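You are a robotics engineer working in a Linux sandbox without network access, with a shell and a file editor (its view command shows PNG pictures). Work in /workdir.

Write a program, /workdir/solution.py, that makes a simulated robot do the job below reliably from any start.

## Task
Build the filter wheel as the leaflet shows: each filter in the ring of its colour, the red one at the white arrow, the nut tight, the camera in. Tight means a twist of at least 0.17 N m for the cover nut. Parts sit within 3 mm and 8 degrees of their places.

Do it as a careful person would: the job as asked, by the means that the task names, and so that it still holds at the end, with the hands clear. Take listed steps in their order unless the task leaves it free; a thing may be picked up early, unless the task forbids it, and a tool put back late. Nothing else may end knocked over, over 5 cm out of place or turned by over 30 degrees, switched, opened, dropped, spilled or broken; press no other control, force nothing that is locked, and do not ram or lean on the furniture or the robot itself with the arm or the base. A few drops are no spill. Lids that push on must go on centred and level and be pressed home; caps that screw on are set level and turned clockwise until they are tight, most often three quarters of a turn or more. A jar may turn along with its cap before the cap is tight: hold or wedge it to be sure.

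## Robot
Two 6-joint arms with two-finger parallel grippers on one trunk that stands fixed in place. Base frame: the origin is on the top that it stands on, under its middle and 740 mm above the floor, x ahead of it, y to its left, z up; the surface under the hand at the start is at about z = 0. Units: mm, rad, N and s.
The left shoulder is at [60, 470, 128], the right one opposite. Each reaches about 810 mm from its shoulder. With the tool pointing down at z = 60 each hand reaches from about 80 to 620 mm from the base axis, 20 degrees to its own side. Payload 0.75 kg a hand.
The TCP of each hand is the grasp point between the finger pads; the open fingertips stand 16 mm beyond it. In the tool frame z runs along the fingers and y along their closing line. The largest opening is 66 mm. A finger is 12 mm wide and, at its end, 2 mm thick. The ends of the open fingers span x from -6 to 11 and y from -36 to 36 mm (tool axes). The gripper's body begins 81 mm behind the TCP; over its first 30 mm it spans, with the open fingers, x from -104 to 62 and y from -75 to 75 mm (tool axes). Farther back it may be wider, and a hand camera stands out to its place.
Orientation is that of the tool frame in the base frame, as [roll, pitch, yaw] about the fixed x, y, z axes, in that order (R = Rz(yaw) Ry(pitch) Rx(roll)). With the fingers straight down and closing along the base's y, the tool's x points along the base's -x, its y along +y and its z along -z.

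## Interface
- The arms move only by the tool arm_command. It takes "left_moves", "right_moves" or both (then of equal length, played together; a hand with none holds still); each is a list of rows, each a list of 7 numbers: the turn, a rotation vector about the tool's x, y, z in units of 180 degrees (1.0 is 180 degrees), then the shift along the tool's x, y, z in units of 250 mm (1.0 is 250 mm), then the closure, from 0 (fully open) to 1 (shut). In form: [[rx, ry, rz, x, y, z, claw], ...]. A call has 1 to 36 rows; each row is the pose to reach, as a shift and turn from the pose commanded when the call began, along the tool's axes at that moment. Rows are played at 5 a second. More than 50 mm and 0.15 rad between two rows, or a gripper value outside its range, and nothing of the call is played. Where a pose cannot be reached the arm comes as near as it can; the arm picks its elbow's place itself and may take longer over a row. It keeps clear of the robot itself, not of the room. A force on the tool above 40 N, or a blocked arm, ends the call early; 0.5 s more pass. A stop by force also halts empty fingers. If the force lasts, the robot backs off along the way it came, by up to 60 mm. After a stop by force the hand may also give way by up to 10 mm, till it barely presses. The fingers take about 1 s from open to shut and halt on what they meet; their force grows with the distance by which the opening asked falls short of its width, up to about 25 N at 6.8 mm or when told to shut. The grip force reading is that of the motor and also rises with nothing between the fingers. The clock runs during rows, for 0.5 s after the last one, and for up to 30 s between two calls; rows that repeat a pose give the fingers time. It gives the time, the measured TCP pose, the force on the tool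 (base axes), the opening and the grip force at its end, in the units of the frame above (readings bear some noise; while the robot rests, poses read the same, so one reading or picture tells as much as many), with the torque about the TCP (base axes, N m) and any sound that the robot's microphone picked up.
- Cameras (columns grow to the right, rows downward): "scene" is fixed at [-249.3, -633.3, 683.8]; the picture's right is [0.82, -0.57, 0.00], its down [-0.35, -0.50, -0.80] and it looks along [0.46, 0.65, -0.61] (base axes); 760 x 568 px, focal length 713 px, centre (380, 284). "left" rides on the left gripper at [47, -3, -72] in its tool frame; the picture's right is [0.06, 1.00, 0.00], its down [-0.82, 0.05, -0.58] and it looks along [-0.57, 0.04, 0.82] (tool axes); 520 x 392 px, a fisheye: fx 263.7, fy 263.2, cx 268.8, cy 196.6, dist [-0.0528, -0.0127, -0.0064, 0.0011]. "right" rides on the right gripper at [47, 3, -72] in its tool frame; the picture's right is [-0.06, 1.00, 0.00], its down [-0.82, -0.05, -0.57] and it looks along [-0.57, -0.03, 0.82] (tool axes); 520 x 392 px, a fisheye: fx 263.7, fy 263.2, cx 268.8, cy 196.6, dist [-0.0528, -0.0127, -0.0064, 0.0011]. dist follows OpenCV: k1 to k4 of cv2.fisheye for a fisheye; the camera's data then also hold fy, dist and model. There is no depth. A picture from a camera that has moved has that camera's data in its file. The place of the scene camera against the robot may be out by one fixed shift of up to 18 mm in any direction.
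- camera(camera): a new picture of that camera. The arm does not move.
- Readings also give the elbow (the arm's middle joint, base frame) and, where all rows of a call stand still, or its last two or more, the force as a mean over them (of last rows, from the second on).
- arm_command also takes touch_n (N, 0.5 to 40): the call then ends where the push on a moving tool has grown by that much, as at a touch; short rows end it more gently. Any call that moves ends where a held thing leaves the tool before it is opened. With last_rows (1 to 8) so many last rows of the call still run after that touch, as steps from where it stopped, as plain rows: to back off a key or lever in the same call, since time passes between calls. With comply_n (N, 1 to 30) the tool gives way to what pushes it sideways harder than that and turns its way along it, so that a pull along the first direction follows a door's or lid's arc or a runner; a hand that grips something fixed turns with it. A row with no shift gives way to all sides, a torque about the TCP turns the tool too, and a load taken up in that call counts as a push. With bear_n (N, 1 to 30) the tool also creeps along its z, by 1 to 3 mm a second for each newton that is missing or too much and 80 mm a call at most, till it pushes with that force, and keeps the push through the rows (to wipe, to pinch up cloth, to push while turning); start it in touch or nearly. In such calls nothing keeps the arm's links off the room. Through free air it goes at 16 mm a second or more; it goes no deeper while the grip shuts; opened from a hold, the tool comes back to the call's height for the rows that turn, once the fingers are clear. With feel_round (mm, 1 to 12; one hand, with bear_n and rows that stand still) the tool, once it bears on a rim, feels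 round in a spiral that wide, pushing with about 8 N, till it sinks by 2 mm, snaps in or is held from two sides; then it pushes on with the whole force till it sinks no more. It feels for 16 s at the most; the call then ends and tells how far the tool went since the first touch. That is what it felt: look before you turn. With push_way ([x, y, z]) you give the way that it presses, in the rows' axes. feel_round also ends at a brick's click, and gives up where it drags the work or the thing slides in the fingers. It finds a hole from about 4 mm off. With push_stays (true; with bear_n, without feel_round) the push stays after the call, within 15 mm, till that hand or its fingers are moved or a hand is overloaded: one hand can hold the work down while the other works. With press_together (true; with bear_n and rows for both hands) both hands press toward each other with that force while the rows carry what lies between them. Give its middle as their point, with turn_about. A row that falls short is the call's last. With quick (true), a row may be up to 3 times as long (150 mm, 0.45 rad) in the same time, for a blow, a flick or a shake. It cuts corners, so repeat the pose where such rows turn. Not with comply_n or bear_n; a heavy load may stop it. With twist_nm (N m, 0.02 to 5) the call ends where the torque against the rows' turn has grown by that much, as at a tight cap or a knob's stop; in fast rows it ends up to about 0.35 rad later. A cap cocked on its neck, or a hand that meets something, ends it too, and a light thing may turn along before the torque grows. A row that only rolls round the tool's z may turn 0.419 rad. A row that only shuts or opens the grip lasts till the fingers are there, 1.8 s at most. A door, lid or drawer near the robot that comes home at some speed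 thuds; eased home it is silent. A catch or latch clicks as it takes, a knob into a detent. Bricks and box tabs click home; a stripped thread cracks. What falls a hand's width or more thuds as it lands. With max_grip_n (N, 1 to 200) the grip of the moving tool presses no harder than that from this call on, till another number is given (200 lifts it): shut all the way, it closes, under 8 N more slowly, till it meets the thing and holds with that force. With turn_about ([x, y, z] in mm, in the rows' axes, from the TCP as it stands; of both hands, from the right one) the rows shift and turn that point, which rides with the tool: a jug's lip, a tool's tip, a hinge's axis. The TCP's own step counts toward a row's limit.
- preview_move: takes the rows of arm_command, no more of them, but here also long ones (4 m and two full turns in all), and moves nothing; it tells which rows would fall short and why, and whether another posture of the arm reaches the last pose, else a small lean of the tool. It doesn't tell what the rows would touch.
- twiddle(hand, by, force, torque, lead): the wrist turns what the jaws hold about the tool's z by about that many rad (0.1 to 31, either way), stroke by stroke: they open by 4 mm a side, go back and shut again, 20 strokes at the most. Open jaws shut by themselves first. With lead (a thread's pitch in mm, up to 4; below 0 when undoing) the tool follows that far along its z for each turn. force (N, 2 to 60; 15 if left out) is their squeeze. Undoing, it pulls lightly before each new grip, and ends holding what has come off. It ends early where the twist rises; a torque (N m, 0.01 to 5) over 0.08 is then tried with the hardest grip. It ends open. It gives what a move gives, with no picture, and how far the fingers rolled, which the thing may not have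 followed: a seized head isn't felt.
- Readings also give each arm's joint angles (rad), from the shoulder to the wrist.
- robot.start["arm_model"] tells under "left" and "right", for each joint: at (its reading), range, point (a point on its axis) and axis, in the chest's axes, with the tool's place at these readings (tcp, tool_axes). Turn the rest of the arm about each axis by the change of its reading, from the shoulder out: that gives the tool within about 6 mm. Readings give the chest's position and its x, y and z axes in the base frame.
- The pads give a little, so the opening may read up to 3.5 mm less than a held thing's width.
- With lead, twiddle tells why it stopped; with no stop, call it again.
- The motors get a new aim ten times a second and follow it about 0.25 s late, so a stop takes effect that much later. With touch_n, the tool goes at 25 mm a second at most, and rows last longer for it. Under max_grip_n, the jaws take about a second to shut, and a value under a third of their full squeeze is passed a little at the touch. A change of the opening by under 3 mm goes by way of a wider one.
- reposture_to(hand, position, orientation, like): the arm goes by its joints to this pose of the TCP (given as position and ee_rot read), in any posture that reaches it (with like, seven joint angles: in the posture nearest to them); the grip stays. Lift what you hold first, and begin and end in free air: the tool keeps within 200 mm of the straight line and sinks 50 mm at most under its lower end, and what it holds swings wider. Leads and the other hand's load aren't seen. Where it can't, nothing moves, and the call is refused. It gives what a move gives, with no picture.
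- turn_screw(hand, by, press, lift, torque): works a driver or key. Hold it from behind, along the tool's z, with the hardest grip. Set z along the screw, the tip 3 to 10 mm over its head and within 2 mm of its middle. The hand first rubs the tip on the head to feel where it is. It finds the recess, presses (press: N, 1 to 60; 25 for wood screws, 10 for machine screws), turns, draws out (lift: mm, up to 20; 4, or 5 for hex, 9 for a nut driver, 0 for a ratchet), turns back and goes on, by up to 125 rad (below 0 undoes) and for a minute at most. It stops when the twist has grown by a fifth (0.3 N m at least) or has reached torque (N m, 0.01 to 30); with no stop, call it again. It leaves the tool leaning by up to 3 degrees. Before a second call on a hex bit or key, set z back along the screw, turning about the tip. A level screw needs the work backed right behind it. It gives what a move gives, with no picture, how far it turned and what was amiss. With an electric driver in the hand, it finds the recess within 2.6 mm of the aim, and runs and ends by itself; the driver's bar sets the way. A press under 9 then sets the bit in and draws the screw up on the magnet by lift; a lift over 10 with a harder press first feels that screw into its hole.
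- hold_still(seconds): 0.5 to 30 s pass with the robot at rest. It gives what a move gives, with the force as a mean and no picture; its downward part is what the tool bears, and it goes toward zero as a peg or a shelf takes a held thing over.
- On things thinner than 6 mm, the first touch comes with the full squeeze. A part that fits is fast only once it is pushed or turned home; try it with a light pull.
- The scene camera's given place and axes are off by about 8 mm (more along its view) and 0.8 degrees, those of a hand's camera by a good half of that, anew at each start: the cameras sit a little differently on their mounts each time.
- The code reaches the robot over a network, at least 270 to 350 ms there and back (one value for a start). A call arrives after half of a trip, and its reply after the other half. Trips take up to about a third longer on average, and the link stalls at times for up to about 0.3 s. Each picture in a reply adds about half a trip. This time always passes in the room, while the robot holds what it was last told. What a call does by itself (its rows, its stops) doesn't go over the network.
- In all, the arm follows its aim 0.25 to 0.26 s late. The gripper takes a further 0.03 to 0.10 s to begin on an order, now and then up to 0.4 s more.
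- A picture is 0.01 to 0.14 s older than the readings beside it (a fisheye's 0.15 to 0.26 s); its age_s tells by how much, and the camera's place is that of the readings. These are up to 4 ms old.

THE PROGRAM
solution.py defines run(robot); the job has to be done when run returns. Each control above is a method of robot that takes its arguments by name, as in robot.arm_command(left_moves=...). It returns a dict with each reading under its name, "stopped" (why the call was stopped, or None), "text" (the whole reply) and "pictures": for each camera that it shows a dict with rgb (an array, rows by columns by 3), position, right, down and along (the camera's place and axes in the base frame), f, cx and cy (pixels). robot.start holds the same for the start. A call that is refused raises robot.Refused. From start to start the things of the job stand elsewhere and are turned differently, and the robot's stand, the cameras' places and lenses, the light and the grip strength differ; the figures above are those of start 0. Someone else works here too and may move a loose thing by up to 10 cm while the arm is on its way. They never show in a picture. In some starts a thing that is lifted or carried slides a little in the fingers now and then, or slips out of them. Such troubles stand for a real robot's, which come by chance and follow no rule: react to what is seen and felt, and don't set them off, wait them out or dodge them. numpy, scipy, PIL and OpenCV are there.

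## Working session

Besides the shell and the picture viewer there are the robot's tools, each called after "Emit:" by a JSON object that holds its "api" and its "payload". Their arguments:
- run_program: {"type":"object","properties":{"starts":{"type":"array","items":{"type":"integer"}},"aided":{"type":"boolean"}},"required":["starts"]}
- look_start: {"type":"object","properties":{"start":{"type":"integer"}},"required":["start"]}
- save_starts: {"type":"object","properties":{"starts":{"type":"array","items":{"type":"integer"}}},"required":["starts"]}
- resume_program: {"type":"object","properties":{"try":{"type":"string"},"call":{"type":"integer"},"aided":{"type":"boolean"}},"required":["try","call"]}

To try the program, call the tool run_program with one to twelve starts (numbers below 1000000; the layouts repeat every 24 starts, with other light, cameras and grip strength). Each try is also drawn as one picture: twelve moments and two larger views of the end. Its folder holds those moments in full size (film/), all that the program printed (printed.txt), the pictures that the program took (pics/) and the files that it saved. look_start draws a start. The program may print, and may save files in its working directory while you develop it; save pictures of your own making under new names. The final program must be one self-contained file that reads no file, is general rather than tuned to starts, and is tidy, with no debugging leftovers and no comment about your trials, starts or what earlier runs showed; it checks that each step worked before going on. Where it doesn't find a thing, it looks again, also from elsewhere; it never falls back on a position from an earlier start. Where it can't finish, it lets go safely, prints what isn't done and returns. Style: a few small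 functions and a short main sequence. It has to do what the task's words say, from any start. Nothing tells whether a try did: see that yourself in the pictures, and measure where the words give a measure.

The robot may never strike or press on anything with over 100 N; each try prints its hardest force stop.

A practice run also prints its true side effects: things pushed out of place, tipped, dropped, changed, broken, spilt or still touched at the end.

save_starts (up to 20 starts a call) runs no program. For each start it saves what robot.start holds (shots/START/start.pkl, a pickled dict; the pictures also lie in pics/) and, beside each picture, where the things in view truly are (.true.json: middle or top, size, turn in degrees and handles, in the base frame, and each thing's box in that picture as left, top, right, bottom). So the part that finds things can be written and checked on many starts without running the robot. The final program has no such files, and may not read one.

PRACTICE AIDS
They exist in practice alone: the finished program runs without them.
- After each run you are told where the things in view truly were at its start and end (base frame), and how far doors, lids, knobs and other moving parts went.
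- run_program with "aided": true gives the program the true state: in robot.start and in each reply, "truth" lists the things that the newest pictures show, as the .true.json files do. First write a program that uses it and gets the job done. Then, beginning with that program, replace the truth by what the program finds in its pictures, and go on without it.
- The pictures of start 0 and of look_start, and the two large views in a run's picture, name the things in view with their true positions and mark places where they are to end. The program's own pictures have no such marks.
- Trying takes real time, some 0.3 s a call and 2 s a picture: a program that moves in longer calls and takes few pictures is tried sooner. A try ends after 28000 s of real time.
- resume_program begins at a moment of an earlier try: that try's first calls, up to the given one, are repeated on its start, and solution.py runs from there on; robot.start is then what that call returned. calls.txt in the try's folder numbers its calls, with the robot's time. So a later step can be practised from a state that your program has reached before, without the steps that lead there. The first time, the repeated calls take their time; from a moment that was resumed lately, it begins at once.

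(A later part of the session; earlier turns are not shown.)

```bash
cd /workdir && cat build.sh drop.py dbg.py && wc -l src/*.py && ls runs | tail -15
```

```text
#!/bin/bash
# usage: build.sh [extra files]   (no extra files: final build without debug lines)
cd /workdir
if [ $# -eq 0 ]; then cat src/[1-8]*.py | grep -v '#D$' | sed -e :a -e '/^\n*$/{$d;N;ba' -e '}' > solution.py; else cat src/[1-8]*.py "$@" > solution.py; fi
python3 -m py_compile solution.py && wc -l solution.py

_carry_over, _dropped = carry_over, set()
_rng = np.random.default_rng(int(time.time()))
def carry_over(bench, arm, seat, height):
    name = arm.load.name
    if name not in _dropped and height != 30:
        _dropped.add(name); play = Arm.play; f = _rng.uniform(0, 1) ** 0.5; here = arm.pose[:3, 3]
        total = np.hypot(*(here - seat[:3, 3])[:2])
        def dropping(self, poses, rest=1, keep=0.0, **o):
            for k, p in enumerate(poses):
                if np.hypot(*(p[:3, 3] - seat[:3, 3])[:2]) < max(12, total * (1 - f)):
                    Arm.play = play; play(self, poses[:k + 1], 0); self.grip(self.load.grip[0] + 14); self.grip(0)
                    self.look(); LOG("DROPPED", name, (self.pose @ self.held)[:3, 3], TRUE(name)); raise Trouble("dropped on purpose")
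            return play(self, poses, rest, keep, **o)
        Arm.play = dropping
        try: return _carry_over(bench, arm, seat, height)
        finally: Arm.play = play
    return _carry_over(bench, arm, seat, height)


import os, pickle, time
np.set_printoptions(suppress=True, precision=1, linewidth=200)
_N = {'housing': 'wheel housing', 'disc': 'filter disc', 'cover': 'wheel cover', 'nut': 'cover nut', 'camera': 'planet camera', **{c: c + ' filter' for c in FILTERS}}
_T, _S, _C = {}, [], [0, 0.0]
_F = open('log.txt', 'w', buffering=1)
def LOG(*a):
    print('%4d %4.0f' % tuple(_C), *[('%.1f' % x if isinstance(x, float) else x) for x in a], file=_F)
def ERR(bench, part, pose):
    c = carry(pose, Z * {'disc': 10.5, 'cover': 15.5, 'housing': 29.5}.get(part.name, part.height / 2))
    t, h = _T.get(_N[part.name]), _T.get('wheel housing')
    s = 'tilt %.1f' % np.degrees(tilt(pose))
    if t is None or h is None: return '%s %s' % (c, s)
    H = bench.housing.pose
    c = carry(frame([264.6, h['centre'][1], 9]) @ inverse(H), c)
    return 'err %s %s/%d' % (c - t['centre'], s, t['tilt'])
def TRUE(name):
    t = _T.get(_N[name]); return t and (t['centre'], t['yaw'], t['tilt'], t['foot_top_z'])
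def SHOT(tag, view, part, fit):
    _S.append((_C[0], tag, part.name, view.picture, view.pose, view.clear.copy(), None if fit is None else (fit.pose, fit.score)))
def SAVE(bench):
    keep = [(a.robot, a.reply) for a in bench.arms], bench.refused, [p.outline for p in bench.parts.values()]
    d = dict(arms=[{k: v for k, v in vars(a).items() if k not in ('robot', 'reply', 'load')} for a in bench.arms], board=bench.board, clutter=bench.clutter,
             parts={n: {k: getattr(p, k) for k in ('pose', 'leads', 'placed', 'seated')} for n, p in bench.parts.items()})
    _K[_C[0]] = pickle.dumps(d); pickle.dump(_K, open('ckpt.pkl', 'wb'))
_P, _K = [], {}
def PLAYED(*a): _P.append((_C[0],) + a)
class _Robot:
    def __init__(self, robot):
        self._r, self.start, self.Refused = robot, robot.start, robot.Refused
        for t in robot.start.get('truth', []): _T[t['name']] = t
    def __getattr__(self, name):
        def call(**k):
            _C[0] += 1
            r = getattr(self._r, name)(**k)
            for t in r.get('truth') or []: _T[t['name']] = t
            _C[1] = r.get('clock', _C[1])
            if r.get('stopped') or name not in ('arm_command', 'camera', 'preview_move') or 'feel_round' in k or 'sound' in r['text'].lower() or 'hear' in r['text'].lower():
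                LOG('   >', name, ' '.join(l for l in r['text'].split('\n') if not l.startswith(('left_', 'right_', 'chest', 'clock', 'left joints', 'right joints')))[:500])
            return r
        return call
_run = run
def run(robot):
    t0 = time.process_time()
    try: _run(_Robot(robot))
    except Exception:
        import traceback; LOG(traceback.format_exc()); print('EXC', traceback.format_exc()[-200:])
    finally:
        LOG('cpu', time.process_time() - t0); pickle.dump(_S, open('shots.pkl', 'wb')); pickle.dump({k: v for k, v in robot.start.items()}, open('start.pkl', 'wb'))
   83 src/10_head.py
  189 src/20_view.py
  117 src/30_shapes.py
  184 src/40_arm.py
  112 src/50_find.py
  167 src/60_plan.py
  168 src/70_look.py
  236 src/80_work.py
 1256 total
024_start12
024_start15
024_start5
024_start7
025_start1
026_start1
027_start1
028_start12
028_start15
028_start48
028_start52
028_start54
028_start56
028_start57
028_start7
```

```bash
cd /workdir && cat src/10_head.py src/20_view.py src/30_shapes.py src/40_arm.py
```

```text
"""Builds the filter wheel: disc, five filters, cover, nut, camera. Lengths in mm, angles in rad."""
import contextlib
import functools
import itertools

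import cv2
import numpy as np
from scipy import ndimage
from scipy.optimize import least_squares
from scipy.spatial.transform import Rotation

X, Y, Z = np.eye(3)
DOWN = np.diag([-1.0, 1.0, -1.0])


class Trouble(Exception):
    """A step did not work."""


# ---------------------------------------------------------------- geometry

def turn(vector):
    return cv2.Rodrigues(np.asarray(vector, float))[0]


def turn_vector(matrix):
    return Rotation.from_matrix(matrix[:3, :3]).as_rotvec()


def frame(position=(0, 0, 0), axes=np.eye(3)):
    pose = np.eye(4)
    pose[:3, :3], pose[:3, 3] = axes, position
    return pose


def inverse(pose):
    return frame(-pose[:3, :3].T @ pose[:3, 3], pose[:3, :3].T)


def carry(pose, points):
    return np.asarray(points, float) @ pose[:3, :3].T + pose[:3, 3]


def nudge(pose, change):
    """The pose shifted by change[:3] and turned about its origin by change[3:], in base axes."""
    return frame(pose[:3, 3] + change[:3], turn(change[3:]) @ pose[:3, :3])


def gap(pose, other):
    """The change that takes other to pose."""
    return np.r_[pose[:3, 3] - other[:3, 3], turn_vector(pose[:3, :3] @ other[:3, :3].T)]


def shifted(pose, shift):
    return frame(pose[:3, 3] + shift, pose[:3, :3])


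def unit(vector):
    return vector / (np.linalg.norm(vector, axis=-1, keepdims=True) + 1e-12)


def wrap(angle):
    return (angle + np.pi) % (2 * np.pi) - np.pi


def heading(vector):
    return np.arctan2(vector[1], vector[0])


def tilt(pose):
    return np.arccos(np.clip(pose[2, 2], -1, 1))


def swing(source, target):
    """The shortest turn from one direction to another."""
    axis = np.cross(source, target)
    return turn(unit(axis) * np.arctan2(np.linalg.norm(axis), source @ target))


def levelled(pose):
    return frame(pose[:3, 3], swing(pose[:3, 2], Z) @ pose[:3, :3])


# ---------------------------------------------------------------- pictures

# A colour is (log red/green, log green/blue); a contrast adds log brightness and is inside less outside.
WOOD = np.array([0.19, 0.37])
COLOURS = {"red": (0.93, 0.28), "yellow": (0.17, 1.35), "green": (-0.68, 0.62), "blue": (-0.33, -0.5),
           "purple": (0.37, -0.55), "orange": (0.68, 1.0), "brass": (0.25, 1.05)}
DARKER, LIGHTER = np.array([0, 0, -1.0]), np.array([0, 0, 1.0])
GREY_ON_WOOD, BLACK_ON_WOOD = np.r_[-WOOD, 0], np.r_[-WOOD, -0.3]


def contrast(colour, behind=(0, 0)):
    return np.r_[np.subtract(COLOURS[colour], behind), 0]


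def sample(image, pixels):
    rows = [pixels[..., 1], pixels[..., 0]]
    if image.ndim == 2:
        return ndimage.map_coordinates(image, rows, order=1)
    return np.stack([ndimage.map_coordinates(image[..., k], rows, order=1) for k in range(image.shape[2])], -1)


class View:
    """A fisheye picture with the camera's pose and its colours balanced on the wood."""

    def __init__(self, picture, pose):
        self.pose, self.lens = pose, picture["dist"]
        self.focal = np.array([picture["f"], picture["fy"]])
        self.centre = np.array([picture["cx"], picture["cy"]])
        self.rgb = picture["rgb"].astype(np.float32)
        red, green, blue = np.moveaxis(np.log(cv2.GaussianBlur(self.rgb, (0, 0), 0.7) + 6), -1, 0)
        self.tone = np.dstack([red - green, green - blue, np.maximum(np.maximum(red, green), blue)])
        wood = (abs(self.tone[..., 0] - 0.25) < 0.23) & (abs(self.tone[..., 1] - 0.47) < 0.28) & (self.tone[..., 2] > 4.1)
        self.tone -= (np.median(self.tone[wood], 0) - np.r_[WOOD, 0]) if wood.mean() > 0.03 else np.array([0, 0, 5])
        rows, columns = np.indices(red.shape)
        self.clear = np.hypot(columns - red.shape[1] / 2, rows - red.shape[0] / 2) < red.shape[1] / 2 - 8
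        self.clear[:3] = self.clear[-3:] = False

    def bend(self, angle):
        return 1 + sum(k * angle ** (2 * n + 2) for n, k in enumerate(self.lens))

    def project(self, points):
        local = carry(inverse(self.pose), points)
        side = np.hypot(local[..., 0], local[..., 1]) + 1e-9
        angle = np.minimum(np.arctan2(side, local[..., 2]), 1.4)
        return local[..., :2] * (angle * self.bend(angle) / side)[..., None] * self.focal + self.centre

    def rays(self, pixels):
        flat = (np.asarray(pixels, float) - self.centre) / self.focal
        angle = side = np.linalg.norm(flat, axis=-1, keepdims=True) + 1e-9
        for _ in range(8):
            angle = side / self.bend(np.minimum(angle, 1.3))
        return np.concatenate([flat * np.sin(angle) / side, np.cos(angle)], -1) @ self.pose[:3, :3].T

    def at_height(self, pixels, height):
        rays = self.rays(pixels)
        return self.pose[:3, 3] + rays * (height - self.pose[2, 3]) / np.minimum(rays[..., 2:], -1e-3)

    def hide(self, points, margin=5):
        """Leaves out the part of the picture that the hull of these points covers."""
        mask = np.zeros(self.clear.shape, np.uint8)
        hull = cv2.convexHull(np.int32(self.project(points).round()))
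        cv2.fillConvexPoly(mask, hull, 1)
        cv2.polylines(mask, [hull], True, 1, 2 * margin + 1)
        self.clear &= mask == 0

    def shows(self, pixels):
        return sample(self.clear.astype(np.float32), pixels) > 0.9

    def share(self, colour):
        """How much each pixel looks like the colour, from 0 to 1."""
        if colour == "clutter":
            return np.maximum(self.share("not wood"), (self.tone[..., 2] < -0.9) * self.clear)
        if colour == "not wood":
            return np.clip(np.linalg.norm(self.tone[..., :2] - 1.2 * WOOD, axis=-1) / 0.1 - 2.2, 0, 1) * self.clear
        origin = WOOD if colour in ("yellow", "orange", "brass") else np.zeros(2)
        way = np.array(COLOURS[colour]) - origin
        chroma = self.tone[..., :2] - origin
        along, across = chroma @ way / (way @ way), abs(chroma @ [way[1], -way[0]]) / (way @ way)
        like = np.clip(along / 0.2 - 1.6, 0, 1) * np.clip((0.5 - across / (abs(along) + 0.1)) / 0.15, 0, 1) * (self.tone[..., 2] > -1.5)
        if colour == "brass":  # It is paler than yellow paint, and its glare is white.
            like = np.maximum(like * np.clip(6 - 3 * cv2.dilate(along, np.ones((3, 3))), 0, 1), self.rgb[..., :2].min(-1) > 245)
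        return np.float32(like * self.clear)

    def from_above(self, image, places):
        """The image's values at a grid of places, weighted by how steeply these are seen."""
        steep = np.clip(unit(self.pose[:3, 3] - places)[..., 2] - 0.45, 0, 1)
        return steep * cv2.remap(image.astype(np.float32), self.project(places).astype(np.float32), None, cv2.INTER_LINEAR)


# ---------------------------------------------------------------- outlines and their fit
# An outline is rows of: point, tangent, outward direction, contrast.

def edge(points, tangents, outward, colour):
    return np.hstack([np.broadcast_to(part, points.shape) for part in (points, tangents, outward, colour)])


def circle(centre, radius, colour, middle=0.0, half=np.pi):
    count = max(4, int(half * (4 + radius / 7)))
    angles = middle + half * (2 * (np.arange(count) + 0.5) / count - 1)
    outward = np.c_[np.cos(angles), np.sin(angles), np.zeros(count)]
    return edge(np.add(centre, radius * outward), np.cross(Z, outward), outward, colour)


def line(start, end, outward, colour, count=6):
    points = np.linspace(start, end, count + 2)[1:-1]
    return edge(points, unit(np.subtract(end, start)), outward, colour)


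def facing(centre, radius, eye):
    """Middle and half width of the arc of an upright cylinder that faces the eye."""
    way = eye[:2] - centre[:2]
    return heading(way), np.arccos(min(1.0, radius / (np.linalg.norm(way) + 1e-9)))


def flanks(centre, radius, low, high, eye, colour, count=6):
    middle, half = facing(np.array(centre), radius, eye)
    ways = [turn(Z * (middle + side * half))[:, 0] for side in (1, -1)]
    return np.vstack([line(centre + radius * way + low * Z, centre + radius * way + high * Z, way, colour, count)
                      for way in ways])[:2 * count * (half > 0.5)]


def drum(radius, low, high, eye, colour):
    """The silhouette of a cylinder about the z axis."""
    middle, half = facing(np.zeros(3), radius, eye)
    parts = [flanks(np.zeros(3), radius, low, high, eye, colour, max(2, int((high - low) / 4)))]
    for height, way in ((high, 1), (low, -1)):
        face_seen = way * (eye[2] - height) > 0
        rim = circle(height * Z, radius, colour, middle + np.pi * face_seen, np.pi - half if face_seen else half)
        rim[:, 6:9] += way * Z * (not face_seen) * 9 if half > 0.3 else 0
        parts.append(rim[:len(rim) * int(face_seen or half > 0.3)])
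    return np.vstack(parts)


def beside(outline, eye, height, radius):
    """The points of an outline whose lines of sight miss a disc about the z axis."""
    share = (height - outline[:, 2:3]) / (eye[2] - outline[:, 2:3])
    return outline[np.linalg.norm(outline[:, :2] + share * (eye[:2] - outline[:, :2]), axis=1) > radius]


def find_edges(view, pose, outline, reach):
    """Looks across each outline point for its edge. Gives the points seen, their edges, normals and strengths."""
    points = carry(pose, outline[:, :3])
    pixels = view.project(points)
    keep = view.shows(pixels)
    outline, points, pixels = outline[keep], points[keep], pixels[keep]
    along = unit(view.project(points + 0.1 * outline[:, 3:6] @ pose[:3, :3].T) - pixels)
    normals = np.c_[along[:, 1], -along[:, 0]]
    outward = view.project(points + 0.1 * outline[:, 6:9] @ pose[:3, :3].T) - pixels
    normals *= np.where((normals * outward).sum(1) < 0, -1, 1)[:, None]
    steps = np.arange(-reach - 1.5, reach + 1.6, 0.5)
    across = pixels[:, None] + steps[:, None] * normals[:, None]
    tones = (sample(view.tone, across) * unit(outline[:, None, 9:])).sum(-1)
    drop, steps = (tones[:, :-4] - tones[:, 4:]) * view.shows(across[:, 2:-2]), steps[2:-2]
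    rgb = sample(view.rgb, across)
    sharp = np.linalg.norm(rgb[:, 1:-3] - rgb[:, 3:-1], axis=-1)
    best = 1 + np.argmax((np.sqrt(np.maximum(drop, 0)) * np.exp(-0.5 * (steps / reach) ** 2))[:, 1:-1], 1)
    near = abs(np.arange(len(steps)) - best[:, None]) <= 2
    peak, rows = 1 + np.argmax((sharp * near)[:, 1:-1], 1), np.arange(len(best))
    before, top, after = sharp[rows, peak - 1], sharp[rows, peak], sharp[rows, peak + 1]
    offset = steps[peak] + 0.5 * np.clip(0.5 * (after - before) / np.maximum(2 * top - before - after, 1e-3), -1, 1)
    trust = np.clip(drop[rows, best] / np.linalg.norm(outline[:, 9:], axis=1) / 0.17 - 0.4, 0, 1)
    return outline[:, :3], pixels + offset[:, None] * normals, normals, trust


class Fit:
    """The pose of an outline in some views, drawn towards a guess of the given spread (three mm, three rad)."""

    def __init__(self, views, shape, guess, spread, search=4):
        self.pose, prior = guess, np.diag(1 / np.square(spread))
        widest = max(3, search * views[0].focal[0] / min(np.linalg.norm(view.pose[:3, 3] - guess[:3, 3]) for view in views))
        for reach in [widest, *np.geomspace(widest, 2, 2 + int(2.5 * np.log(widest / 2))), 2]:
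            outlines = [shape(carry(inverse(self.pose), view.pose[:3, 3])) for view in views]
            found = [find_edges(view, self.pose, outline, reach) for view, outline in zip(views, outlines)]
            trust = np.concatenate([edges[3] for edges in found])
            for _ in range(2):
                poses = np.array([nudge(self.pose, change) for change in np.vstack([np.zeros(6), 1e-4 * np.eye(6)])])
                misses = np.hstack([((view.project(points @ poses[:, :3, :3].transpose(0, 2, 1) + poses[:, None, :3, 3])
                                      - edges) * normals).sum(-1) for view, (points, edges, normals, _) in zip(views, found)])
                miss, slopes = misses[0], (misses[1:] - misses[0]) / 1e-4
                weighted = slopes * trust / (1 + (miss / (0.22 * reach)) ** 2) / (0.5 * reach) ** 2
                self.certainty = weighted @ slopes.T
                pull = weighted @ miss + prior @ gap(self.pose, guess)
                self.pose = nudge(self.pose, -np.linalg.solve(self.certainty + prior, pull))
        self.score = (trust * np.exp(-miss ** 2)).sum() / max(len(trust), 0.35 * sum(map(len, outlines)))

    def __lt__(self, other):
        return self.score < other.score


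# ---------------------------------------------------------------- the parts
# Each part's frame has its origin in the middle of its underside. The white arrow, the red ring and the port lie along -x.

FILTERS = ("red", "yellow", "green", "blue", "purple")
RINGS = {colour: turn(Z * k * 2 * np.pi / 5) @ [-42, 0, 6] for k, colour in enumerate(FILTERS)}
PORT = np.array([-42, 0, 29.5])
ORDER = ("disc", *FILTERS[::-1], "cover", "nut", "camera")
# For each part: what it sits on, where, and how far above that it first meets its guide.
SEATS = {"disc": ("housing", 10 * Z, 51), "cover": ("housing", 17.2 * Z, 43), "nut": ("cover", 31 * Z, 12),
         "camera": ("cover", PORT - 10.7 * Z, 11), **{colour: ("disc", RINGS[colour] - 3.6 * Z, 4) for colour in FILTERS}}
FINGER = np.array([[8.5, 0, 16.5], [-2, 0, 16.5], [8.5, 2, 16.5], [-29, 7, -57], [17, 22, -26], [21, 45, -33], [-29, 45, -57]])


def finger_shape(eye):
    """The edges of the open fingers, in the tool frame."""
    parts = []
    for mirror in ([1, 1, 1], [1, -1, 1]):
        corners = np.array([[8.5, 33, 16.7], [-1.8, 32.87, 16.5], [-28.56, 40.45, -56.5], [7.9, 35.6, 16.1], [15.7, 51, -20.9]])
        near, far, root, back, shoulder = corners * mirror
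        parts += [line(near, far, -Y * mirror, DARKER, 5), line(far, root, -Y * mirror, DARKER, 14),
                  line(back, shoulder, X, DARKER, 10)]
    return np.vstack(parts)


def housing_shape(eye):
    middle, half = facing(np.zeros(3), 72, eye)
    arrow = np.array([[-73.85, 0, 17.2], [-88.6, 8.5, 17.2], [-88.6, -8.5, 17.2]])
    rim = np.vstack([circle(17 * Z, 72, GREY_ON_WOOD + 0.08 * DARKER, middle + np.pi, np.pi - half),
                     circle(0 * Z, 71.5, BLACK_ON_WOOD, middle, half)[:99 * (half > 0.3)]])
    return np.vstack([rim[abs(rim[:, 1]) > 16], circle([-42, 0, 10.1], 14, contrast("blue")),
                      flanks(np.zeros(3), 3.8, 15, 38, eye, LIGHTER), flanks(np.zeros(3), 3.1, 45, 57, eye, LIGHTER)]
                     + [line(arrow[k], arrow[k - 1], arrow.mean(0) - arrow[k - 2], LIGHTER, 5) for k in range(3)])


def disc_shape(eye):
    parts = [circle(6 * Z, 63, GREY_ON_WOOD), circle(21 * Z, 4.15, DARKER)]
    for colour, centre in RINGS.items():
        parts += [circle(centre, 20.3, contrast(colour)), circle(centre, 14.35, -contrast(colour, WOOD / 2))]
    return np.vstack(parts)


def cover_shape(eye):
    middle, half = facing(np.zeros(3), 72, eye)
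    rim = np.vstack([circle(17.3 * Z, 72, GREY_ON_WOOD, middle + np.pi, np.pi - half),
                     circle(0 * Z, 72, GREY_ON_WOOD, middle, half)[:99 * (half > 0.3)]])
    return np.vstack([rim[rim[:, 0] < 71], circle(31 * Z, 4.3, DARKER), circle(PORT, 19.5, LIGHTER),
                      circle(PORT, 16.25, DARKER), circle([81, 0, 17.3], 9.7, GREY_ON_WOOD, 0, 2.2),
                      circle([81, 0, 17.3], 3.3, -GREY_ON_WOOD)])


def filter_top(eye):
    """The black ring alone: a filter's body does not stand out from the ring of its colour."""
    return np.vstack([circle(12.5 * Z, 14.6, DARKER), circle(12.5 * Z, 12.27, LIGHTER)])


def filter_shape(colour):
    return lambda eye: np.vstack([drum(16.07, 4.07, 10.2, eye, contrast(colour, WOOD))] + [filter_top(eye)] * int(eye[2] > 20))


def nut_shape(eye):
    """A head on a boss."""
    brass, hole = contrast("brass", WOOD), circle(15 * Z * (eye[2] > 0), 3.17, DARKER)
    boss = beside(drum(7, 0, 4.1, eye, brass), eye, 4.1, 13.5)
    return np.vstack([drum(12.44, 4.1, 15, eye, brass), boss] + [hole] * int(abs(eye[2] - 7.5) > 28))


def camera_shape(eye):
    """An orange body between a silver nose and a black cap."""
    orange, (middle, half) = contrast("orange", WOOD), facing(np.zeros(3), 18.25, eye)
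    if eye[2] - 60 > 0.7 * np.hypot(*eye[:2]):
        return np.vstack([beside(drum(18.4, 12, 56, eye, orange), eye, 60, 16), drum(15.2, 57.5, 60, eye, DARKER - contrast("orange") / 2)])
    parts = [flanks(np.zeros(3), 18.25, 12, 56, eye, orange, 14), drum(15.7, 0, 12, eye, GREY_ON_WOOD), drum(15.3, 56, 60, eye, 2 * DARKER)]
    parts[1:] = parts[1][parts[1][:, 2] < 9][::2], parts[2][parts[2][:, 2] > 59.9]
    for height, way, colour in ((12, -1, [1, 1, -1]), (56, 1, [-0.5, -0.5, 1.6])):
        rim = circle(height * Z, 15.6 if way * (eye[2] - height) > 0 else 18.25, np.array(colour), middle, 0.85 * half)
        parts.append(np.c_[rim[:, :6], np.tile(way * Z, (len(rim), 1)), rim[:, 9:]])
    return np.vstack(parts)


class Part:
    """A round part: its look, its bulk as (x, radius, height) cylinders, the (width, height) of its grip,
    the (tilt, number of headings) in which it may lie, and where it was last seen."""

    def __init__(self, name, colour, outline, bulk, grip, lies):
        self.name, self.colour, self.outline, self.bulk, self.grip, self.lies = name, colour, outline, bulk, grip, lies
        self.radius, self.height = bulk[0][1:]
        self.round, self.core = len(bulk) == 1, {"camera": 34, "nut": 9.5}.get(name, self.height / 2)
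        self.spread = np.array([10, 10, 8] + [min(0.25, 5 / self.radius)] * 2 + [0.4])
        self.pose, self.leads, self.handled, self.placed, self.seated = None, [], False, False, False
        self.hull = np.vstack([circle([x, 0, z], radius, DARKER)[:, :3] for x, radius, height in bulk for z in (0, height)])

    def shape(self, eye):
        return filter_top(eye) if self.placed and self.name in FILTERS else self.outline(eye)

    def middle(self, pose=None):
        """The middle of what bears its colour."""
        return carry(self.pose if pose is None else pose, self.core * Z)

    def guesses(self, place, floor):
        for angle, count in self.lies:
            height = floor + self.core * abs(np.cos(angle)) + self.radius * np.sin(angle) * (angle > 1)
            for step in range(count):
                axes = turn(Z * step * 2 * np.pi / count) @ turn(Y * angle)
                yield frame(place + (height - place[2]) * Z - axes[:, 2] * self.core, axes)


def all_parts():
    upright_or_lying = [(0, 1), (np.pi / 2, 12)]
    parts = [Part("housing", "not wood", housing_shape, [(0, 72, 17), (0, 6, 59), (81.5, 6, 41), (-81, 10, 17)], None, [(0, 12)]),
             Part("disc", "not wood", disc_shape, [(0, 63, 6), (0, 8, 21)], (20, 9.5), [(0, 16)]),
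             Part("cover", "not wood", cover_shape, [(0, 72, 17.3), (-42, 19.5, 29.5), (81, 10, 17.3)], (26, 20.5), [(0, 16)]),
             Part("nut", "brass", nut_shape, [(0, 12.5, 15)], (25, 7), upright_or_lying),
             Part("camera", "orange", camera_shape, [(0, 18.5, 60)], (37, 36), upright_or_lying)]
    parts += [Part(colour, colour, filter_shape(colour), [(0, 16, 12.5)], (32, 6.3), [(0, 1), (0.5, 6)]) for colour in FILTERS]
    return {part.name: part for part in parts}




# ---------------------------------------------------------------- the arms

JOINTS = [0, 1, 3, 4, 5, 6]
FRICTION = np.array([4.5, 9, 7.5, 2, 0.5, 6]) / 1000
SAG = np.array([0, 4.3, 3, 13, 18, 0]) / 1e5
WIDEST, TIP, WRIST, LINK, STRETCH = 66, 16.3, 200, 303, 597


def camera_pose(picture):
    return frame(picture["position"], Rotation.from_matrix(np.transpose([picture[k] for k in ("right", "down", "along")])).as_matrix())


def row_of(change):
    return [*turn_vector(change), *change[:3, 3]]


def fingers(opening):
    return [(FINGER + opening / 2 * Y) * [1, side, 1] for side in (1, -1)]


class Arm:
    """One arm, with its joints' offsets, its camera's mount and the play that friction leaves in each joint."""

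    def __init__(self, robot, side):
        self.robot, self.side, self.sign = robot, side, 1 if side == "left" else -1
        model, chest = robot.start["arm_model"][side], robot.start["chest position"]
        self.zero, self.limits, self.pivots, self.axes = (np.array(model[key])[JOINTS] for key in ("at", "range", "point", "axis"))
        self.pivots, self.axes = self.pivots + chest, unit(self.axes)
        self.home = frame(np.add(model["tcp"], chest), Rotation.from_matrix(np.transpose(model["tool_axes"])).as_matrix())
        self.offsets, self.slack, self.closure = np.zeros(6), np.zeros(6), 0.0
        self.note(robot.start)
        self.goal, self.load, self.held, self.wall = self.joints, None, None, np.inf
        self.mount = self.told_mount = inverse(self.pose) @ camera_pose(robot.start["pictures"][side])

    def forward(self, joints):
        """The tool's pose and Jacobian."""
        moved, axes, pivots = np.eye(4), [], []
        for axis, pivot, angle in zip(self.axes, self.pivots, joints - self.zero):
            axes.append(moved[:3, :3] @ axis)
            pivots.append(carry(moved, pivot))
            step = turn(axis * angle)
            moved = moved @ frame(pivot - step @ pivot, step)
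        pose = moved @ self.home
        return pose, np.hstack([np.cross(axes, pose[:3, 3] - pivots), axes]).T

    def solve(self, pose, joints=None):
        """The joint angles for a pose, near the given ones or else with the elbow up; None if it is out of reach."""
        if joints is None:
            bearing = heading(carry(pose, -WRIST * Z) - self.pivots[1])
            roll = wrap(heading(np.cross(pose[:3, 1], Z)) - bearing)
            joints = np.array([-self.sign * bearing, 0.2, 1.6, 0, 1.3, self.sign * roll])
        for _ in range(25):
            reached, jacobian = self.forward(joints)
            step = np.linalg.solve(jacobian, gap(pose, reached))
            joints = joints + step / max(1, abs(step).max() / 0.35)
            if abs(step).max() < 1e-4:
                return joints
        return None

    def note(self, reply):
        read = {key[len(self.side) + 1:]: value for key, value in reply.items() if key.startswith(self.side)}
        pose = frame(read["position"], Rotation.from_euler("xyz", read["ee_rot"]).as_matrix())
        self.joints = self.solve(pose, np.array(read["joint angles"])[JOINTS])
        self.opening, self.force, self.twist, self.reply = read["opening"], read["force"], -pose[:3, 2] @ read["ft_torque"], reply

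    @property
    def pose(self):
        return self.forward(self.joints + self.offsets)[0]

    @property
    def wound(self):
        """How far the last joint is turned clockwise, as seen along the tool."""
        return self.joints[5] * np.sign(self.axes[5] @ self.home[:3, 2])

    def elbow_room(self, pose):
        """How far the elbow stays from the wall on the left; it swings back as the hand nears the shoulder."""
        wrist = carry(pose, -WRIST * Z) - self.pivots[1]
        rise = np.arctan2(wrist[2], np.hypot(*wrist[:2])) + np.arccos(min(1, np.linalg.norm(wrist) / LINK / 2))
        return self.wall - 60 - self.pivots[1, 1] - LINK * np.cos(rise) * np.sin(heading(wrist))

    def within_reach(self, pose, stretch=STRETCH):
        """The pose, moved in or out if the arm would be all but stretched or its elbow at the wall."""
        wrist = carry(pose, -WRIST * Z) - self.pivots[1]
        outward = unit(wrist * [1, 1, 0])
        for _ in range(20):
            pose = shifted(pose, 4 * outward * (self.elbow_room(pose) < 14 and wrist[1] < 0))
        return shifted(pose, -outward * 1.2 * max(np.linalg.norm(wrist) - stretch, 0))

    def aim(self, joints, slack):
        """The pose to command so that the joints come to rest at these readings."""
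        pose, jacobian = self.forward(joints)
        lever = jacobian[2] - 130 * np.cross(jacobian[3:].T, pose[:3, 2])[:, 2]
        return self.forward(joints + SAG * lever + slack)[0]

    def moves(self, rows, closure):
        return {self.side + "_moves": np.c_[np.divide(rows, [np.pi] * 3 + [250] * 3), [closure] * len(rows)].tolist()}

    def reaches(self, pose, opening):
        """Whether the hand can go to a pose, and a little nearer to the shoulder, without meeting the robot itself."""
        goal = self.solve(shifted(pose, 3 * unit((self.pivots[1] - pose[:3, 3]) * [1, 1, 0])))
        origin = inverse(self.aim(self.joints, self.slack))
        rows = [row_of(origin @ self.aim(joints, 0)) for joints in np.linspace(self.joints, goal - self.offsets, 20)]
        return f"{len(rows)} (row" not in self.robot.preview_move(**self.moves(rows, 1 - opening / WIDEST))["text"]

    def send(self, rows, **options):
        """Plays (turn, shift) rows with the present closure. Gives the reason if they were stopped."""
        self.note(self.robot.arm_command(**self.moves(rows, self.closure), **options))
        if self.reply["stopped"]:
            self.goal, self.slack = self.joints, np.zeros(6)
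        return self.reply["stopped"]

    def play(self, poses, rest=1, keep=0.0, **options):
        """Plays tool poses as rows, each aimed ahead of the friction. Of the last miss the share `keep` is not made up for."""
        joints, slack, rows = self.joints + keep * (self.goal - self.joints), self.slack, []
        origin = inverse(self.aim(joints, slack))
        for pose in poses:
            goal = self.solve(pose, joints + self.offsets)
            if goal is None:
                raise Trouble("a pose is out of reach")
            way = np.clip((goal - self.offsets - joints) / 0.0012, -1, 1)
            slack, joints = slack + way ** 2 * (np.sign(way) * FRICTION - slack), goal - self.offsets
            rows.append(row_of(origin @ self.aim(joints, slack)))
        self.goal, self.slack = joints, slack
        return self.send(rows + rows[-1:] * rest, **options)

    def move(self, pose, step=35, rest=1, **options):
        """Goes straight to a pose, turning the way that the joints allow."""
        while True:
            start, here, goal = self.joints + self.offsets, self.pose[:3, 3], self.solve(pose)
            if goal is None:
                raise Trouble("a pose is out of reach")
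            turns = [self.forward(start + (goal - start) * share)[0][:3, :3] for share in np.linspace(0, 1, 7)]
            angle = sum(np.linalg.norm(turn_vector(a.T @ b)) for a, b in zip(turns, turns[1:]))
            count = int(max(np.linalg.norm(pose[:3, 3] - here) / step, angle / 0.11)) + 1
            shares = np.arange(1, count + 1)[:min(30, int(2.6 / max(angle, 1e-6) * count))] / count
            poses = [self.within_reach(frame(here + (pose[:3, 3] - here) * share, self.forward(start + (goal - start) * share)[0][:3, :3]),
                                       STRETCH + 5) for share in shares]
            if self.play(poses, rest, **options):
                raise Trouble(f"the {self.side} hand was {self.reply['stopped']}")
            if len(shares) == count:
                return

    def creep(self, pose, point, keep=0.6):
        """A fine move that takes a point of the tool to its place in the pose; sideways it goes by the wrist, which sticks least."""
        here = self.forward(self.joints + keep * (self.goal - self.joints) + self.offsets)[0]
        miss, lever, twist = carry(pose, point) - carry(here, point), here[:3, :3] @ (point + WRIST * Z), gap(pose, here)[3:]
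        miss[2] *= abs(miss[2]) > 1.2
        axes = turn(Z * twist[2]) @ swing(unit(lever), unit(lever + miss * [1, 1, 0])) @ here[:3, :3]
        axes = axes if np.linalg.norm(turn_vector(axes.T @ pose[:3, :3])) < 0.018 else pose[:3, :3]
        if self.play([frame(carry(here, point) + miss - axes @ point, axes)], keep=keep):
            raise Trouble(f"the {self.side} hand was {self.reply['stopped']}")

    def settle(self, pose, point=TIP * Z, within=0.7):
        """Corrects small misses till the point of the tool rests at its place."""
        for _ in range(6):
            if np.linalg.norm((carry(pose, point) - carry(self.pose, point)) * [1, 1, 0.35]) < within:
                break
            self.creep(pose, point, 0.4)

    def roll(self, angle, step, **options):
        """Turns the hand about its own axis."""
        stopped = self.send([[0, 0, at, 0, 0, 0] for at in np.linspace(0, angle, int(abs(angle) / step) + 2)[1:]], **options)
        self.goal = self.joints
        return stopped

    def grip(self, opening):
        self.closure = float(np.clip(1 - opening / WIDEST, 0, 1))
        self.send([np.zeros(6)] * 3)

    def look(self):
        picture = self.robot.camera(camera=self.side)["pictures"][self.side]
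        self.joints = self.solve(camera_pose(picture) @ inverse(self.told_mount), self.joints)
        return self.view(picture, self.joints)

    def view(self, picture, joints):
        """The picture as seen from these joint readings, with the fingers left out."""
        tool = self.forward(joints + self.offsets)[0]
        view = View(picture, tool @ self.mount)
        view.picture, view.joints = picture, joints
        for finger in fingers(self.opening):
            view.hide(carry(tool, finger), 3)
        return view
```

```bash
cd /workdir && cat src/50_find.py src/60_plan.py
```

```text
# ---------------------------------------------------------------- finding things

TABLE, BOARD = np.array([[-60, -600], [560, 620]]), 9


def grid_of(corners, step, height):
    places = np.mgrid[corners[0, 0]:corners[1, 0]:step, corners[0, 1]:corners[1, 1]:step].transpose(1, 2, 0)
    return np.dstack([places, np.full(places.shape[:2], height)])


def fuse(views, colour, places):
    """How much each place of a grid looks like the colour over all views, and whether it is seen."""
    seen = sum(view.from_above(view.clear, places) for view in views)
    return sum(view.from_above(view.share(colour), places) for view in views) / (seen + 0.02), seen / (seen + 0.02)


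def blobs(views, part, corners, floor):
    """The places between the corners that look most like the part, by colour and size, and how much they do."""
    step, rim = min(3.0, part.radius / 6), 1.1 * part.radius + 14
    places = grid_of(corners + [[-rim], [rim]], step, floor + 0.7 * min(part.height, 36))
    like, seen = fuse(views, part.colour, places)
    radii = step * np.hypot(*np.indices([2 * int(rim / step) + 1] * 2) - int(rim / step))
    inner, outer = (radii < part.radius) * (0.3 + 2 * (radii / 72) ** 4), 1.0 * (abs(radii - rim + 5) < 5)
    match = sum(sign * cv2.filter2D(like, -1, kernel) / np.maximum(cv2.filter2D(seen, -1, kernel), 0.55 * kernel.sum())
                for sign, kernel in ((1, inner), (-0.8, outer)))
    match *= ((places[..., :2] > corners[0]) & (places[..., :2] < corners[1])).all(-1)
    for _ in range(3 if part.radius > 50 else 7):
        best = np.unravel_index(match.argmax(), match.shape)
        if match[best] > 0.25:
            yield places[best], match[best]
        match *= np.linalg.norm(places - places[best], axis=-1) > 1.7 * part.radius


def around(place, reach):
    return place[:2] + np.array([[-reach], [reach]])


def spot(views, part, corners, floor=5):
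    """Fits of the part at its likeliest places between the corners, the best first."""
    fits = []
    for place, match in blobs(views, part, corners, floor):
        best = sorted(views, key=lambda view: np.linalg.norm(view.pose[:3, 3] - place) / (view.shows(view.project(place[None]))[0] + 0.1))[:2]
        fits.append(max(Fit(best, part.shape, guess, part.spread, 3 + part.radius / 10) for guess in part.guesses(place, floor)))
        fits[-1].score *= min(1, 0.3 + 1.5 * match)
    return sorted(fits, reverse=True)


def turned(part, pose, vector):
    """The pose turned about the part's middle, in the part's axes."""
    return pose @ frame(part.core * Z, turn(vector)) @ frame(-part.core * Z)


def polish(views, part, pose):
    """The best of several fits that start near a pose; a part on its side may point either way."""
    turns = [0 * Z, *0.12 * np.eye(3), *-0.12 * np.eye(3)] + [np.pi * X] * int(1 < tilt(pose) < 2.2)
    fit = max(Fit(views, part.shape, turned(part, pose, vector), part.spread, search) for vector in turns for search in (2.5, 6))
    if part.name == "nut" and reversed_nut(views, fit.pose):
        LOG("NUT REVERSED")  #D
        return Fit(views, part.shape, turned(part, fit.pose, np.pi * X), part.spread, 2.5)
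    return fit


def reversed_nut(views, pose):
    """Whether the views show the nut's boss where its plain top should be, or the other way round."""
    spokes = np.linspace(5, 10.5, 7)[:, None, None] * circle(0 * Z, 1, DARKER)[:, :3]
    doubt = 0
    for view in views:
        rise = unit(carry(inverse(pose), view.pose[:3, 3]) - 9.5 * Z)[2]
        pixels = view.project(carry(pose, spokes + (15 if rise > 0 else 4.1) * Z))
        relief = np.ptp(sample(view.tone[..., 2], pixels), axis=0)[view.shows(pixels).all(0)]
        if abs(rise) > 0.25 and len(relief) > 5:
            doubt += rise * (np.median(relief) - 0.14)
    return doubt > 0


def find_fingers(arm, views):
    """Corrects the camera's mount by the fingers, which stay dark and still in every picture."""
    picture = dict(views[0].picture, rgb=np.max([view.rgb for view in views], 0))
    fit = Fit([View(picture, arm.mount)], finger_shape, np.eye(4), [5, 5, 6, 0.007, 0.007, 0.007], 14)
    if fit.score < 0.6:
        raise Trouble(f"the {arm.side} camera does not show the fingers")
    arm.mount = inverse(fit.pose) @ arm.mount


def calibrate(arms, sightings):
    """Finds the joints' offsets and cameras' mounts with which all (arm, view, fit) sightings of the housing agree. Gives its pose."""
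    if min(sum(sighting[0] is arm for sighting in sightings) for arm in arms) < 3:
        raise Trouble("the housing is not seen well enough")
    base, tips = levelled(sightings[0][2].pose), frame(TIP * Z)
    base[2, 3] = BOARD
    spread = np.array([[0.03, 0.02, 0.02, 0.05, 0.03, 0.04] + [0.3] * 3 + [0.004] * 3] * 2 + [[50, 50, 1.5, 0.002, 0.002, 1] * 2])
    floor = np.diag(np.square([0.3, 0.3, 0.3, 0.002, 0.002, 0.002]))
    weights = [np.linalg.inv(np.linalg.cholesky(np.linalg.inv(fit.certainty + 1e-3 * np.eye(6)) + floor)) for _, _, fit in sightings]

    def unpack(values):
        *rows, last = values.reshape(3, 12) * spread
        return {arm: (row[:6], nudge(tips, row[6:]) @ inverse(tips) @ arm.mount) for arm, row in zip(arms, rows)}, nudge(base, last[:6])

    def misses(values):
        trial, housing = unpack(values)
        return np.concatenate([values] + [
            weight @ gap(arm.forward(view.joints + trial[arm][0])[0] @ trial[arm][1] @ inverse(view.pose) @ fit.pose, housing)
            for weight, (arm, view, fit) in zip(weights, sightings)])

    found, housing = unpack(least_squares(misses, np.zeros(36), loss="soft_l1", f_scale=2, ftol=1e-5).x)
    for arm in arms:
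        arm.offsets, arm.mount = found[arm]
    return housing


# ---------------------------------------------------------------- planning

SPINS = np.arange(24) * np.pi / 12
WALL = 640  # to the left of the board's middle


@functools.cache
def hand_points(opening):
    """Points on the fingers, the gripper's body, its camera and the wrist, in the tool frame."""
    blades = [[x, side * (opening / 2 + y), TIP - back] for back in [*range(0, 20, 4), *range(20, 75, 8)] for side in (1, -1)
              for x in np.linspace(-2 - 0.37 * back, 8.5 + 0.2 * back, 4) for y in (back / 10, np.interp(back, [0, 42, 50], [2, 22, 45]))]
    return np.vstack([blades, [*itertools.product(np.linspace(-104, 62, 8), np.linspace(-75, 75, 7), (-81, -111))],
                      [*itertools.product((45, 65, 78), (-22, 0, 22), (-64,))], [*itertools.product((-45, 45), (-45, 45), (-160, -200, -240))]])


def grip_pose(part, spin, lean):
    """The tool's pose in the part's frame when it pinches the part's axis."""
    axes = turn(Z * spin) @ turn(Y * lean) @ DOWN
    pinch = np.array([0 if part.name == "nut" and not lean else 3, 0, TIP - 5.5 * np.sin(lean) ** 2])
    height = part.grip[1] + 5 * abs(np.sin(lean)) if abs(lean) < 1.2 else part.core + 0.3 * part.height * np.cos(lean)
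    return frame(height * Z - axes @ pinch, axes)


def gaze(arm, place, roll, lean, side, offset):
    """The pose that has the place at this offset in the tool frame; roll and leans count from the arm's own bearing."""
    axes = turn(Z * heading(place - arm.pivots[1])) @ turn([side * arm.sign, -lean, 0]) @ turn(Z * roll * arm.sign) @ DOWN
    return frame(place - axes @ offset, axes)


def lookout(arm, bearing=0.0, roll=0.0):
    """A pose high over the table on a circle round the shoulder."""
    place = arm.pivots[1] * [1, 1, 0] + turn(Z * bearing * arm.sign) @ [310, 0, 230]
    return frame(place, turn(Z * (bearing + roll) * arm.sign) @ turn(Y * 0.25) @ DOWN)


class Bench:
    """The arms, the parts and what else stands in the way."""
    ground = grid_of(TABLE + [[-200], [200]], 4, 0)

    def __init__(self, robot):
        self.arms, self.parts = [Arm(robot, "left"), Arm(robot, "right")], all_parts()
        self.housing, self.board, self.clutter = self.parts["housing"], None, None
        self.twists, self.failures, self.dice, self.refused = [], 0, np.random.default_rng(0), robot.Refused

    def map_clutter(self, views):
        """Notes what stands behind the board: a wide thing rises away from the robot, as the leaflet does; any other is a box."""
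        taken = (fuse(views, "clutter", self.ground)[0] > 0.7) & (self.ground[..., 0] > self.board[0, 3] + 105)
        for part in self.parts.values():
            if part.pose is not None:
                taken &= np.linalg.norm((self.ground - part.middle())[..., :2], axis=-1) > max(part.radius, part.height / 2)
        taken = ndimage.binary_fill_holes(ndimage.binary_closing(ndimage.binary_opening(taken, np.ones((2, 2))), np.ones((2, 2))))
        boxes = ndimage.binary_opening(taken, np.ones((12, 12)))
        sheets = ndimage.binary_dilation(ndimage.binary_opening(boxes, np.ones((5, 40))), iterations=12, mask=taken)
        run = 4 * np.cumsum(np.maximum.accumulate(sheets), 0)
        heights = np.where(run > 0, np.minimum(2 * run, 270), 70 * boxes)
        outside, nearest = ndimage.distance_transform_edt(heights == 0, 4, return_indices=True)
        self.clutter = np.float32([heights[tuple(nearest)], np.maximum(ndimage.distance_transform_edt(heights, 4) - 4, 0) - outside + 2])

    def intrusion(self, points):
        """How deep each point lies in something, or below zero how far it is from the nearest thing."""
        cells = (points[:, :2] - self.ground[0, 0, :2]).T / 4
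        height, inset = (ndimage.map_coordinates(layer, cells, order=1, mode="nearest") for layer in self.clutter)
        x, y, z = carry(inverse(self.board), points).T
        depths = [np.minimum(0.45 * (height - points[:, 2]), inset + 0.05 * z), np.min([100 - abs(x), 360 - abs(y), -z], 0), -BOARD - z, y - WALL]
        solids = [(np.eye(4), [(0, 52, 110), (0, 35, 900)])] + [(frame(arm.pivots[1] * [1, 1, 0]), [(0, 80, 150), (0, 105, 20)]) for arm in self.arms]
        for pose, bulk in solids + [(part.pose, part.bulk) for part in self.parts.values() if part.pose is not None]:
            x, y, z = carry(inverse(pose), points).T
            depths += [np.minimum(radius - np.hypot(x - middle, y), height / 2 - abs(z - height / 2)) for middle, radius, height in bulk]
        return np.max(depths, 0)

    def crowding(self, pose, opening):
        """By how much the hand comes nearer to something than it should."""
        points = hand_points(opening)
        return (self.intrusion(carry(pose, points)) + np.minimum(2 + 0.1 * (TIP - points[:, 2]), 12)).max()

    def cost(self, arm, pose, opening=WIDEST):
        """How awkward a pose is: crowded, leaning, far off or near the joints' limits. From 30 on it is not to be used.
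        After failures it may be closer, and some chance is added so that the next try goes another way."""
        crowding, wrist = self.crowding(pose, opening) - self.failures, carry(pose, -WRIST * Z) + 25 * Z - arm.pivots[1]
        cost = (5 * max(crowding, 0) + 0.2 * max(crowding + 6, 0) + 2 * (1 + pose[2, 2]) + 2 * self.failures * self.dice.random()
                + np.interp(arm.elbow_room(shifted(pose, 30 * Z)), [12, 22, 45], [30, 5, 0])
                + np.interp(np.linalg.norm(wrist), [550, 585, 602, 612], [0, 2, 10, 30]) + max(170 - np.hypot(*wrist[:2]), 0) / 2)
        joints = arm.solve(pose) if cost < 30 else None
        if joints is None:
            return max(cost, 30) + 70
        margin = min(abs(joints[4]) - 0.2, *(joints - arm.limits[:, 0]), *(arm.limits[:, 1] - joints))
        return cost + 200 * max(0.2 - margin, 0) + 0.15 * joints[5] ** 2 + joints[3] ** 2

    def easiest(self, arm, poses, opening=WIDEST):
        return min(poses, key=lambda pose: self.cost(arm, pose, opening))

    def grips(self, arm, part, place, leans):
        """Grips with their costs, by how they suit both where the part lies and the place it goes to; the best first."""
        options = []
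        for lean in {*leans, *np.negative(leans)}:
            grips = [grip_pose(part, spin, lean) for spin in SPINS]
            takes, puts = (np.array([self.cost(arm, pose @ grip, part.grip[0] + 12) for grip in grips]) for pose in (part.pose, place))
            options += zip(takes + (puts.min() if part.round else puts) + np.interp(lean, [-0.5, 0, 0.5], [2, 0, 5]), grips)
        return sorted(options, key=lambda option: option[0])

    def plan(self, arm, part):
        """A grip and where to go with it: the part's seat (None), else a free place to stand it on, else one to lay it on."""
        ways = [(None, [0] if part.name == "nut" else [0, 0.15, 0.3, 0.45], 45),
                (self.free_place(arm, part), [*np.arange(0, 0.6, 0.16), *np.arange(0.64, 1.15, 0.08)], 70),
                (self.free_place(arm, part, lying=True), [1.57, 1.75, 1.9, 2.05, 2.2, 2.36], 70)]
        for place, leans, limit in ways[self.hides_wheel(part):]:
            for cost, grip in self.grips(arm, part, self.seat(part) if place is None else place, leans):
                if cost > limit: LOG("cost", cost); break  #D
                if cost < limit and arm.reaches(part.pose @ grip, part.grip[0] + 12):
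                    LOG("cost", cost, "lean", np.degrees(np.pi - tilt(grip)), None if place is None else place[:3, 3])  #D
                    return grip, place
                LOG("  short", cost, "lean", np.degrees(np.pi - tilt(grip)))  #D
        raise Trouble(f"there is no room to grip the {part.name} part")

    def hides_wheel(self, part):
        """Whether the part is a wide one that lies loose on the wheel."""
        loose = part.handled and not (part.placed or part.round or part.pose is None)
        return bool(loose and np.hypot(*(part.middle() - self.housing.middle())[:2]) < part.radius + self.housing.radius)

    def free_place(self, arm, part, lying=False):
        """The part's pose on the roomiest place of the arm's half of the board: upright, or lying across the arm."""
        places = carry(self.board, [[x, y * arm.sign, 0] for x in (-60, -30, 0, 30) for y in range(130, 320, 20)])
        others = [(other.middle(), other.radius) for other in self.parts.values() if other.pose is not None]
        place = max(places, key=lambda place: min(np.linalg.norm(place - middle) - radius for middle, radius in others))
        across = turn(Z * heading(place - arm.pivots[1])) @ turn(X * np.pi / 2)
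        return frame(place + part.radius * Z - part.core * across[:, 2], across) if lying else frame(place)

    def call(self, arm):
        """Parks the other arm and gives this one."""
        for other in self.arms:
            if other is not arm:
                self.park(other)
        return arm

    def park(self, arm):
        if np.linalg.norm(gap(arm.pose, lookout(arm))[:3]) > 40:
            self.travel(arm, lookout(arm))

    def seat(self, part):
        base, offset, _ = SEATS[part.name]
        return self.parts[base].pose @ frame(offset)

    def blocked(self, arm, start, end):
        """Whether the hand or its load would come too near something between two poses."""
        change = gap(end, start)
        for share in np.linspace(0, 1, int(np.linalg.norm(change * [1, 1, 1, 80, 80, 80]) / 12) + 2):
            pose = nudge(start, share * change)
            lowest = carry(pose @ arm.held, arm.load.hull) if arm.load else carry(pose, hand_points(WIDEST)[:64])
            if max(self.crowding(pose, WIDEST) + 3, self.intrusion(lowest).max() + 14) > 0:
                return True
        return False

    def travel(self, arm, pose):
        """Goes up, across and down to a pose, no higher than needed, and by way of the board if the straight way is blocked."""
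        middle = gaze(arm, carry(self.board, [-30, 190 * arm.sign, 0]), 0, 0, 0, 50 * Z)
        for stops, height in itertools.product(([arm.pose, pose], [arm.pose, middle, pose]), range(50, 190, 20)):
            way = [arm.within_reach(shifted(stop, Z * max(0, height - stop[2, 3]))) for stop in stops]
            if not any(self.blocked(arm, *leg) for leg in zip(way, way[1:])):
                break
        else: LOG("no clear way")  #D
        if len(way) > 2: LOG("detour", height)  #D
        for stop in way:
            if min(np.linalg.norm(gap(stop, other) * [1, 1, 1, 100, 100, 100]) for other in (arm.pose, pose)) > 5:
                arm.move(stop, rest=0)
        arm.move(arm.within_reach(pose), step=25)
```

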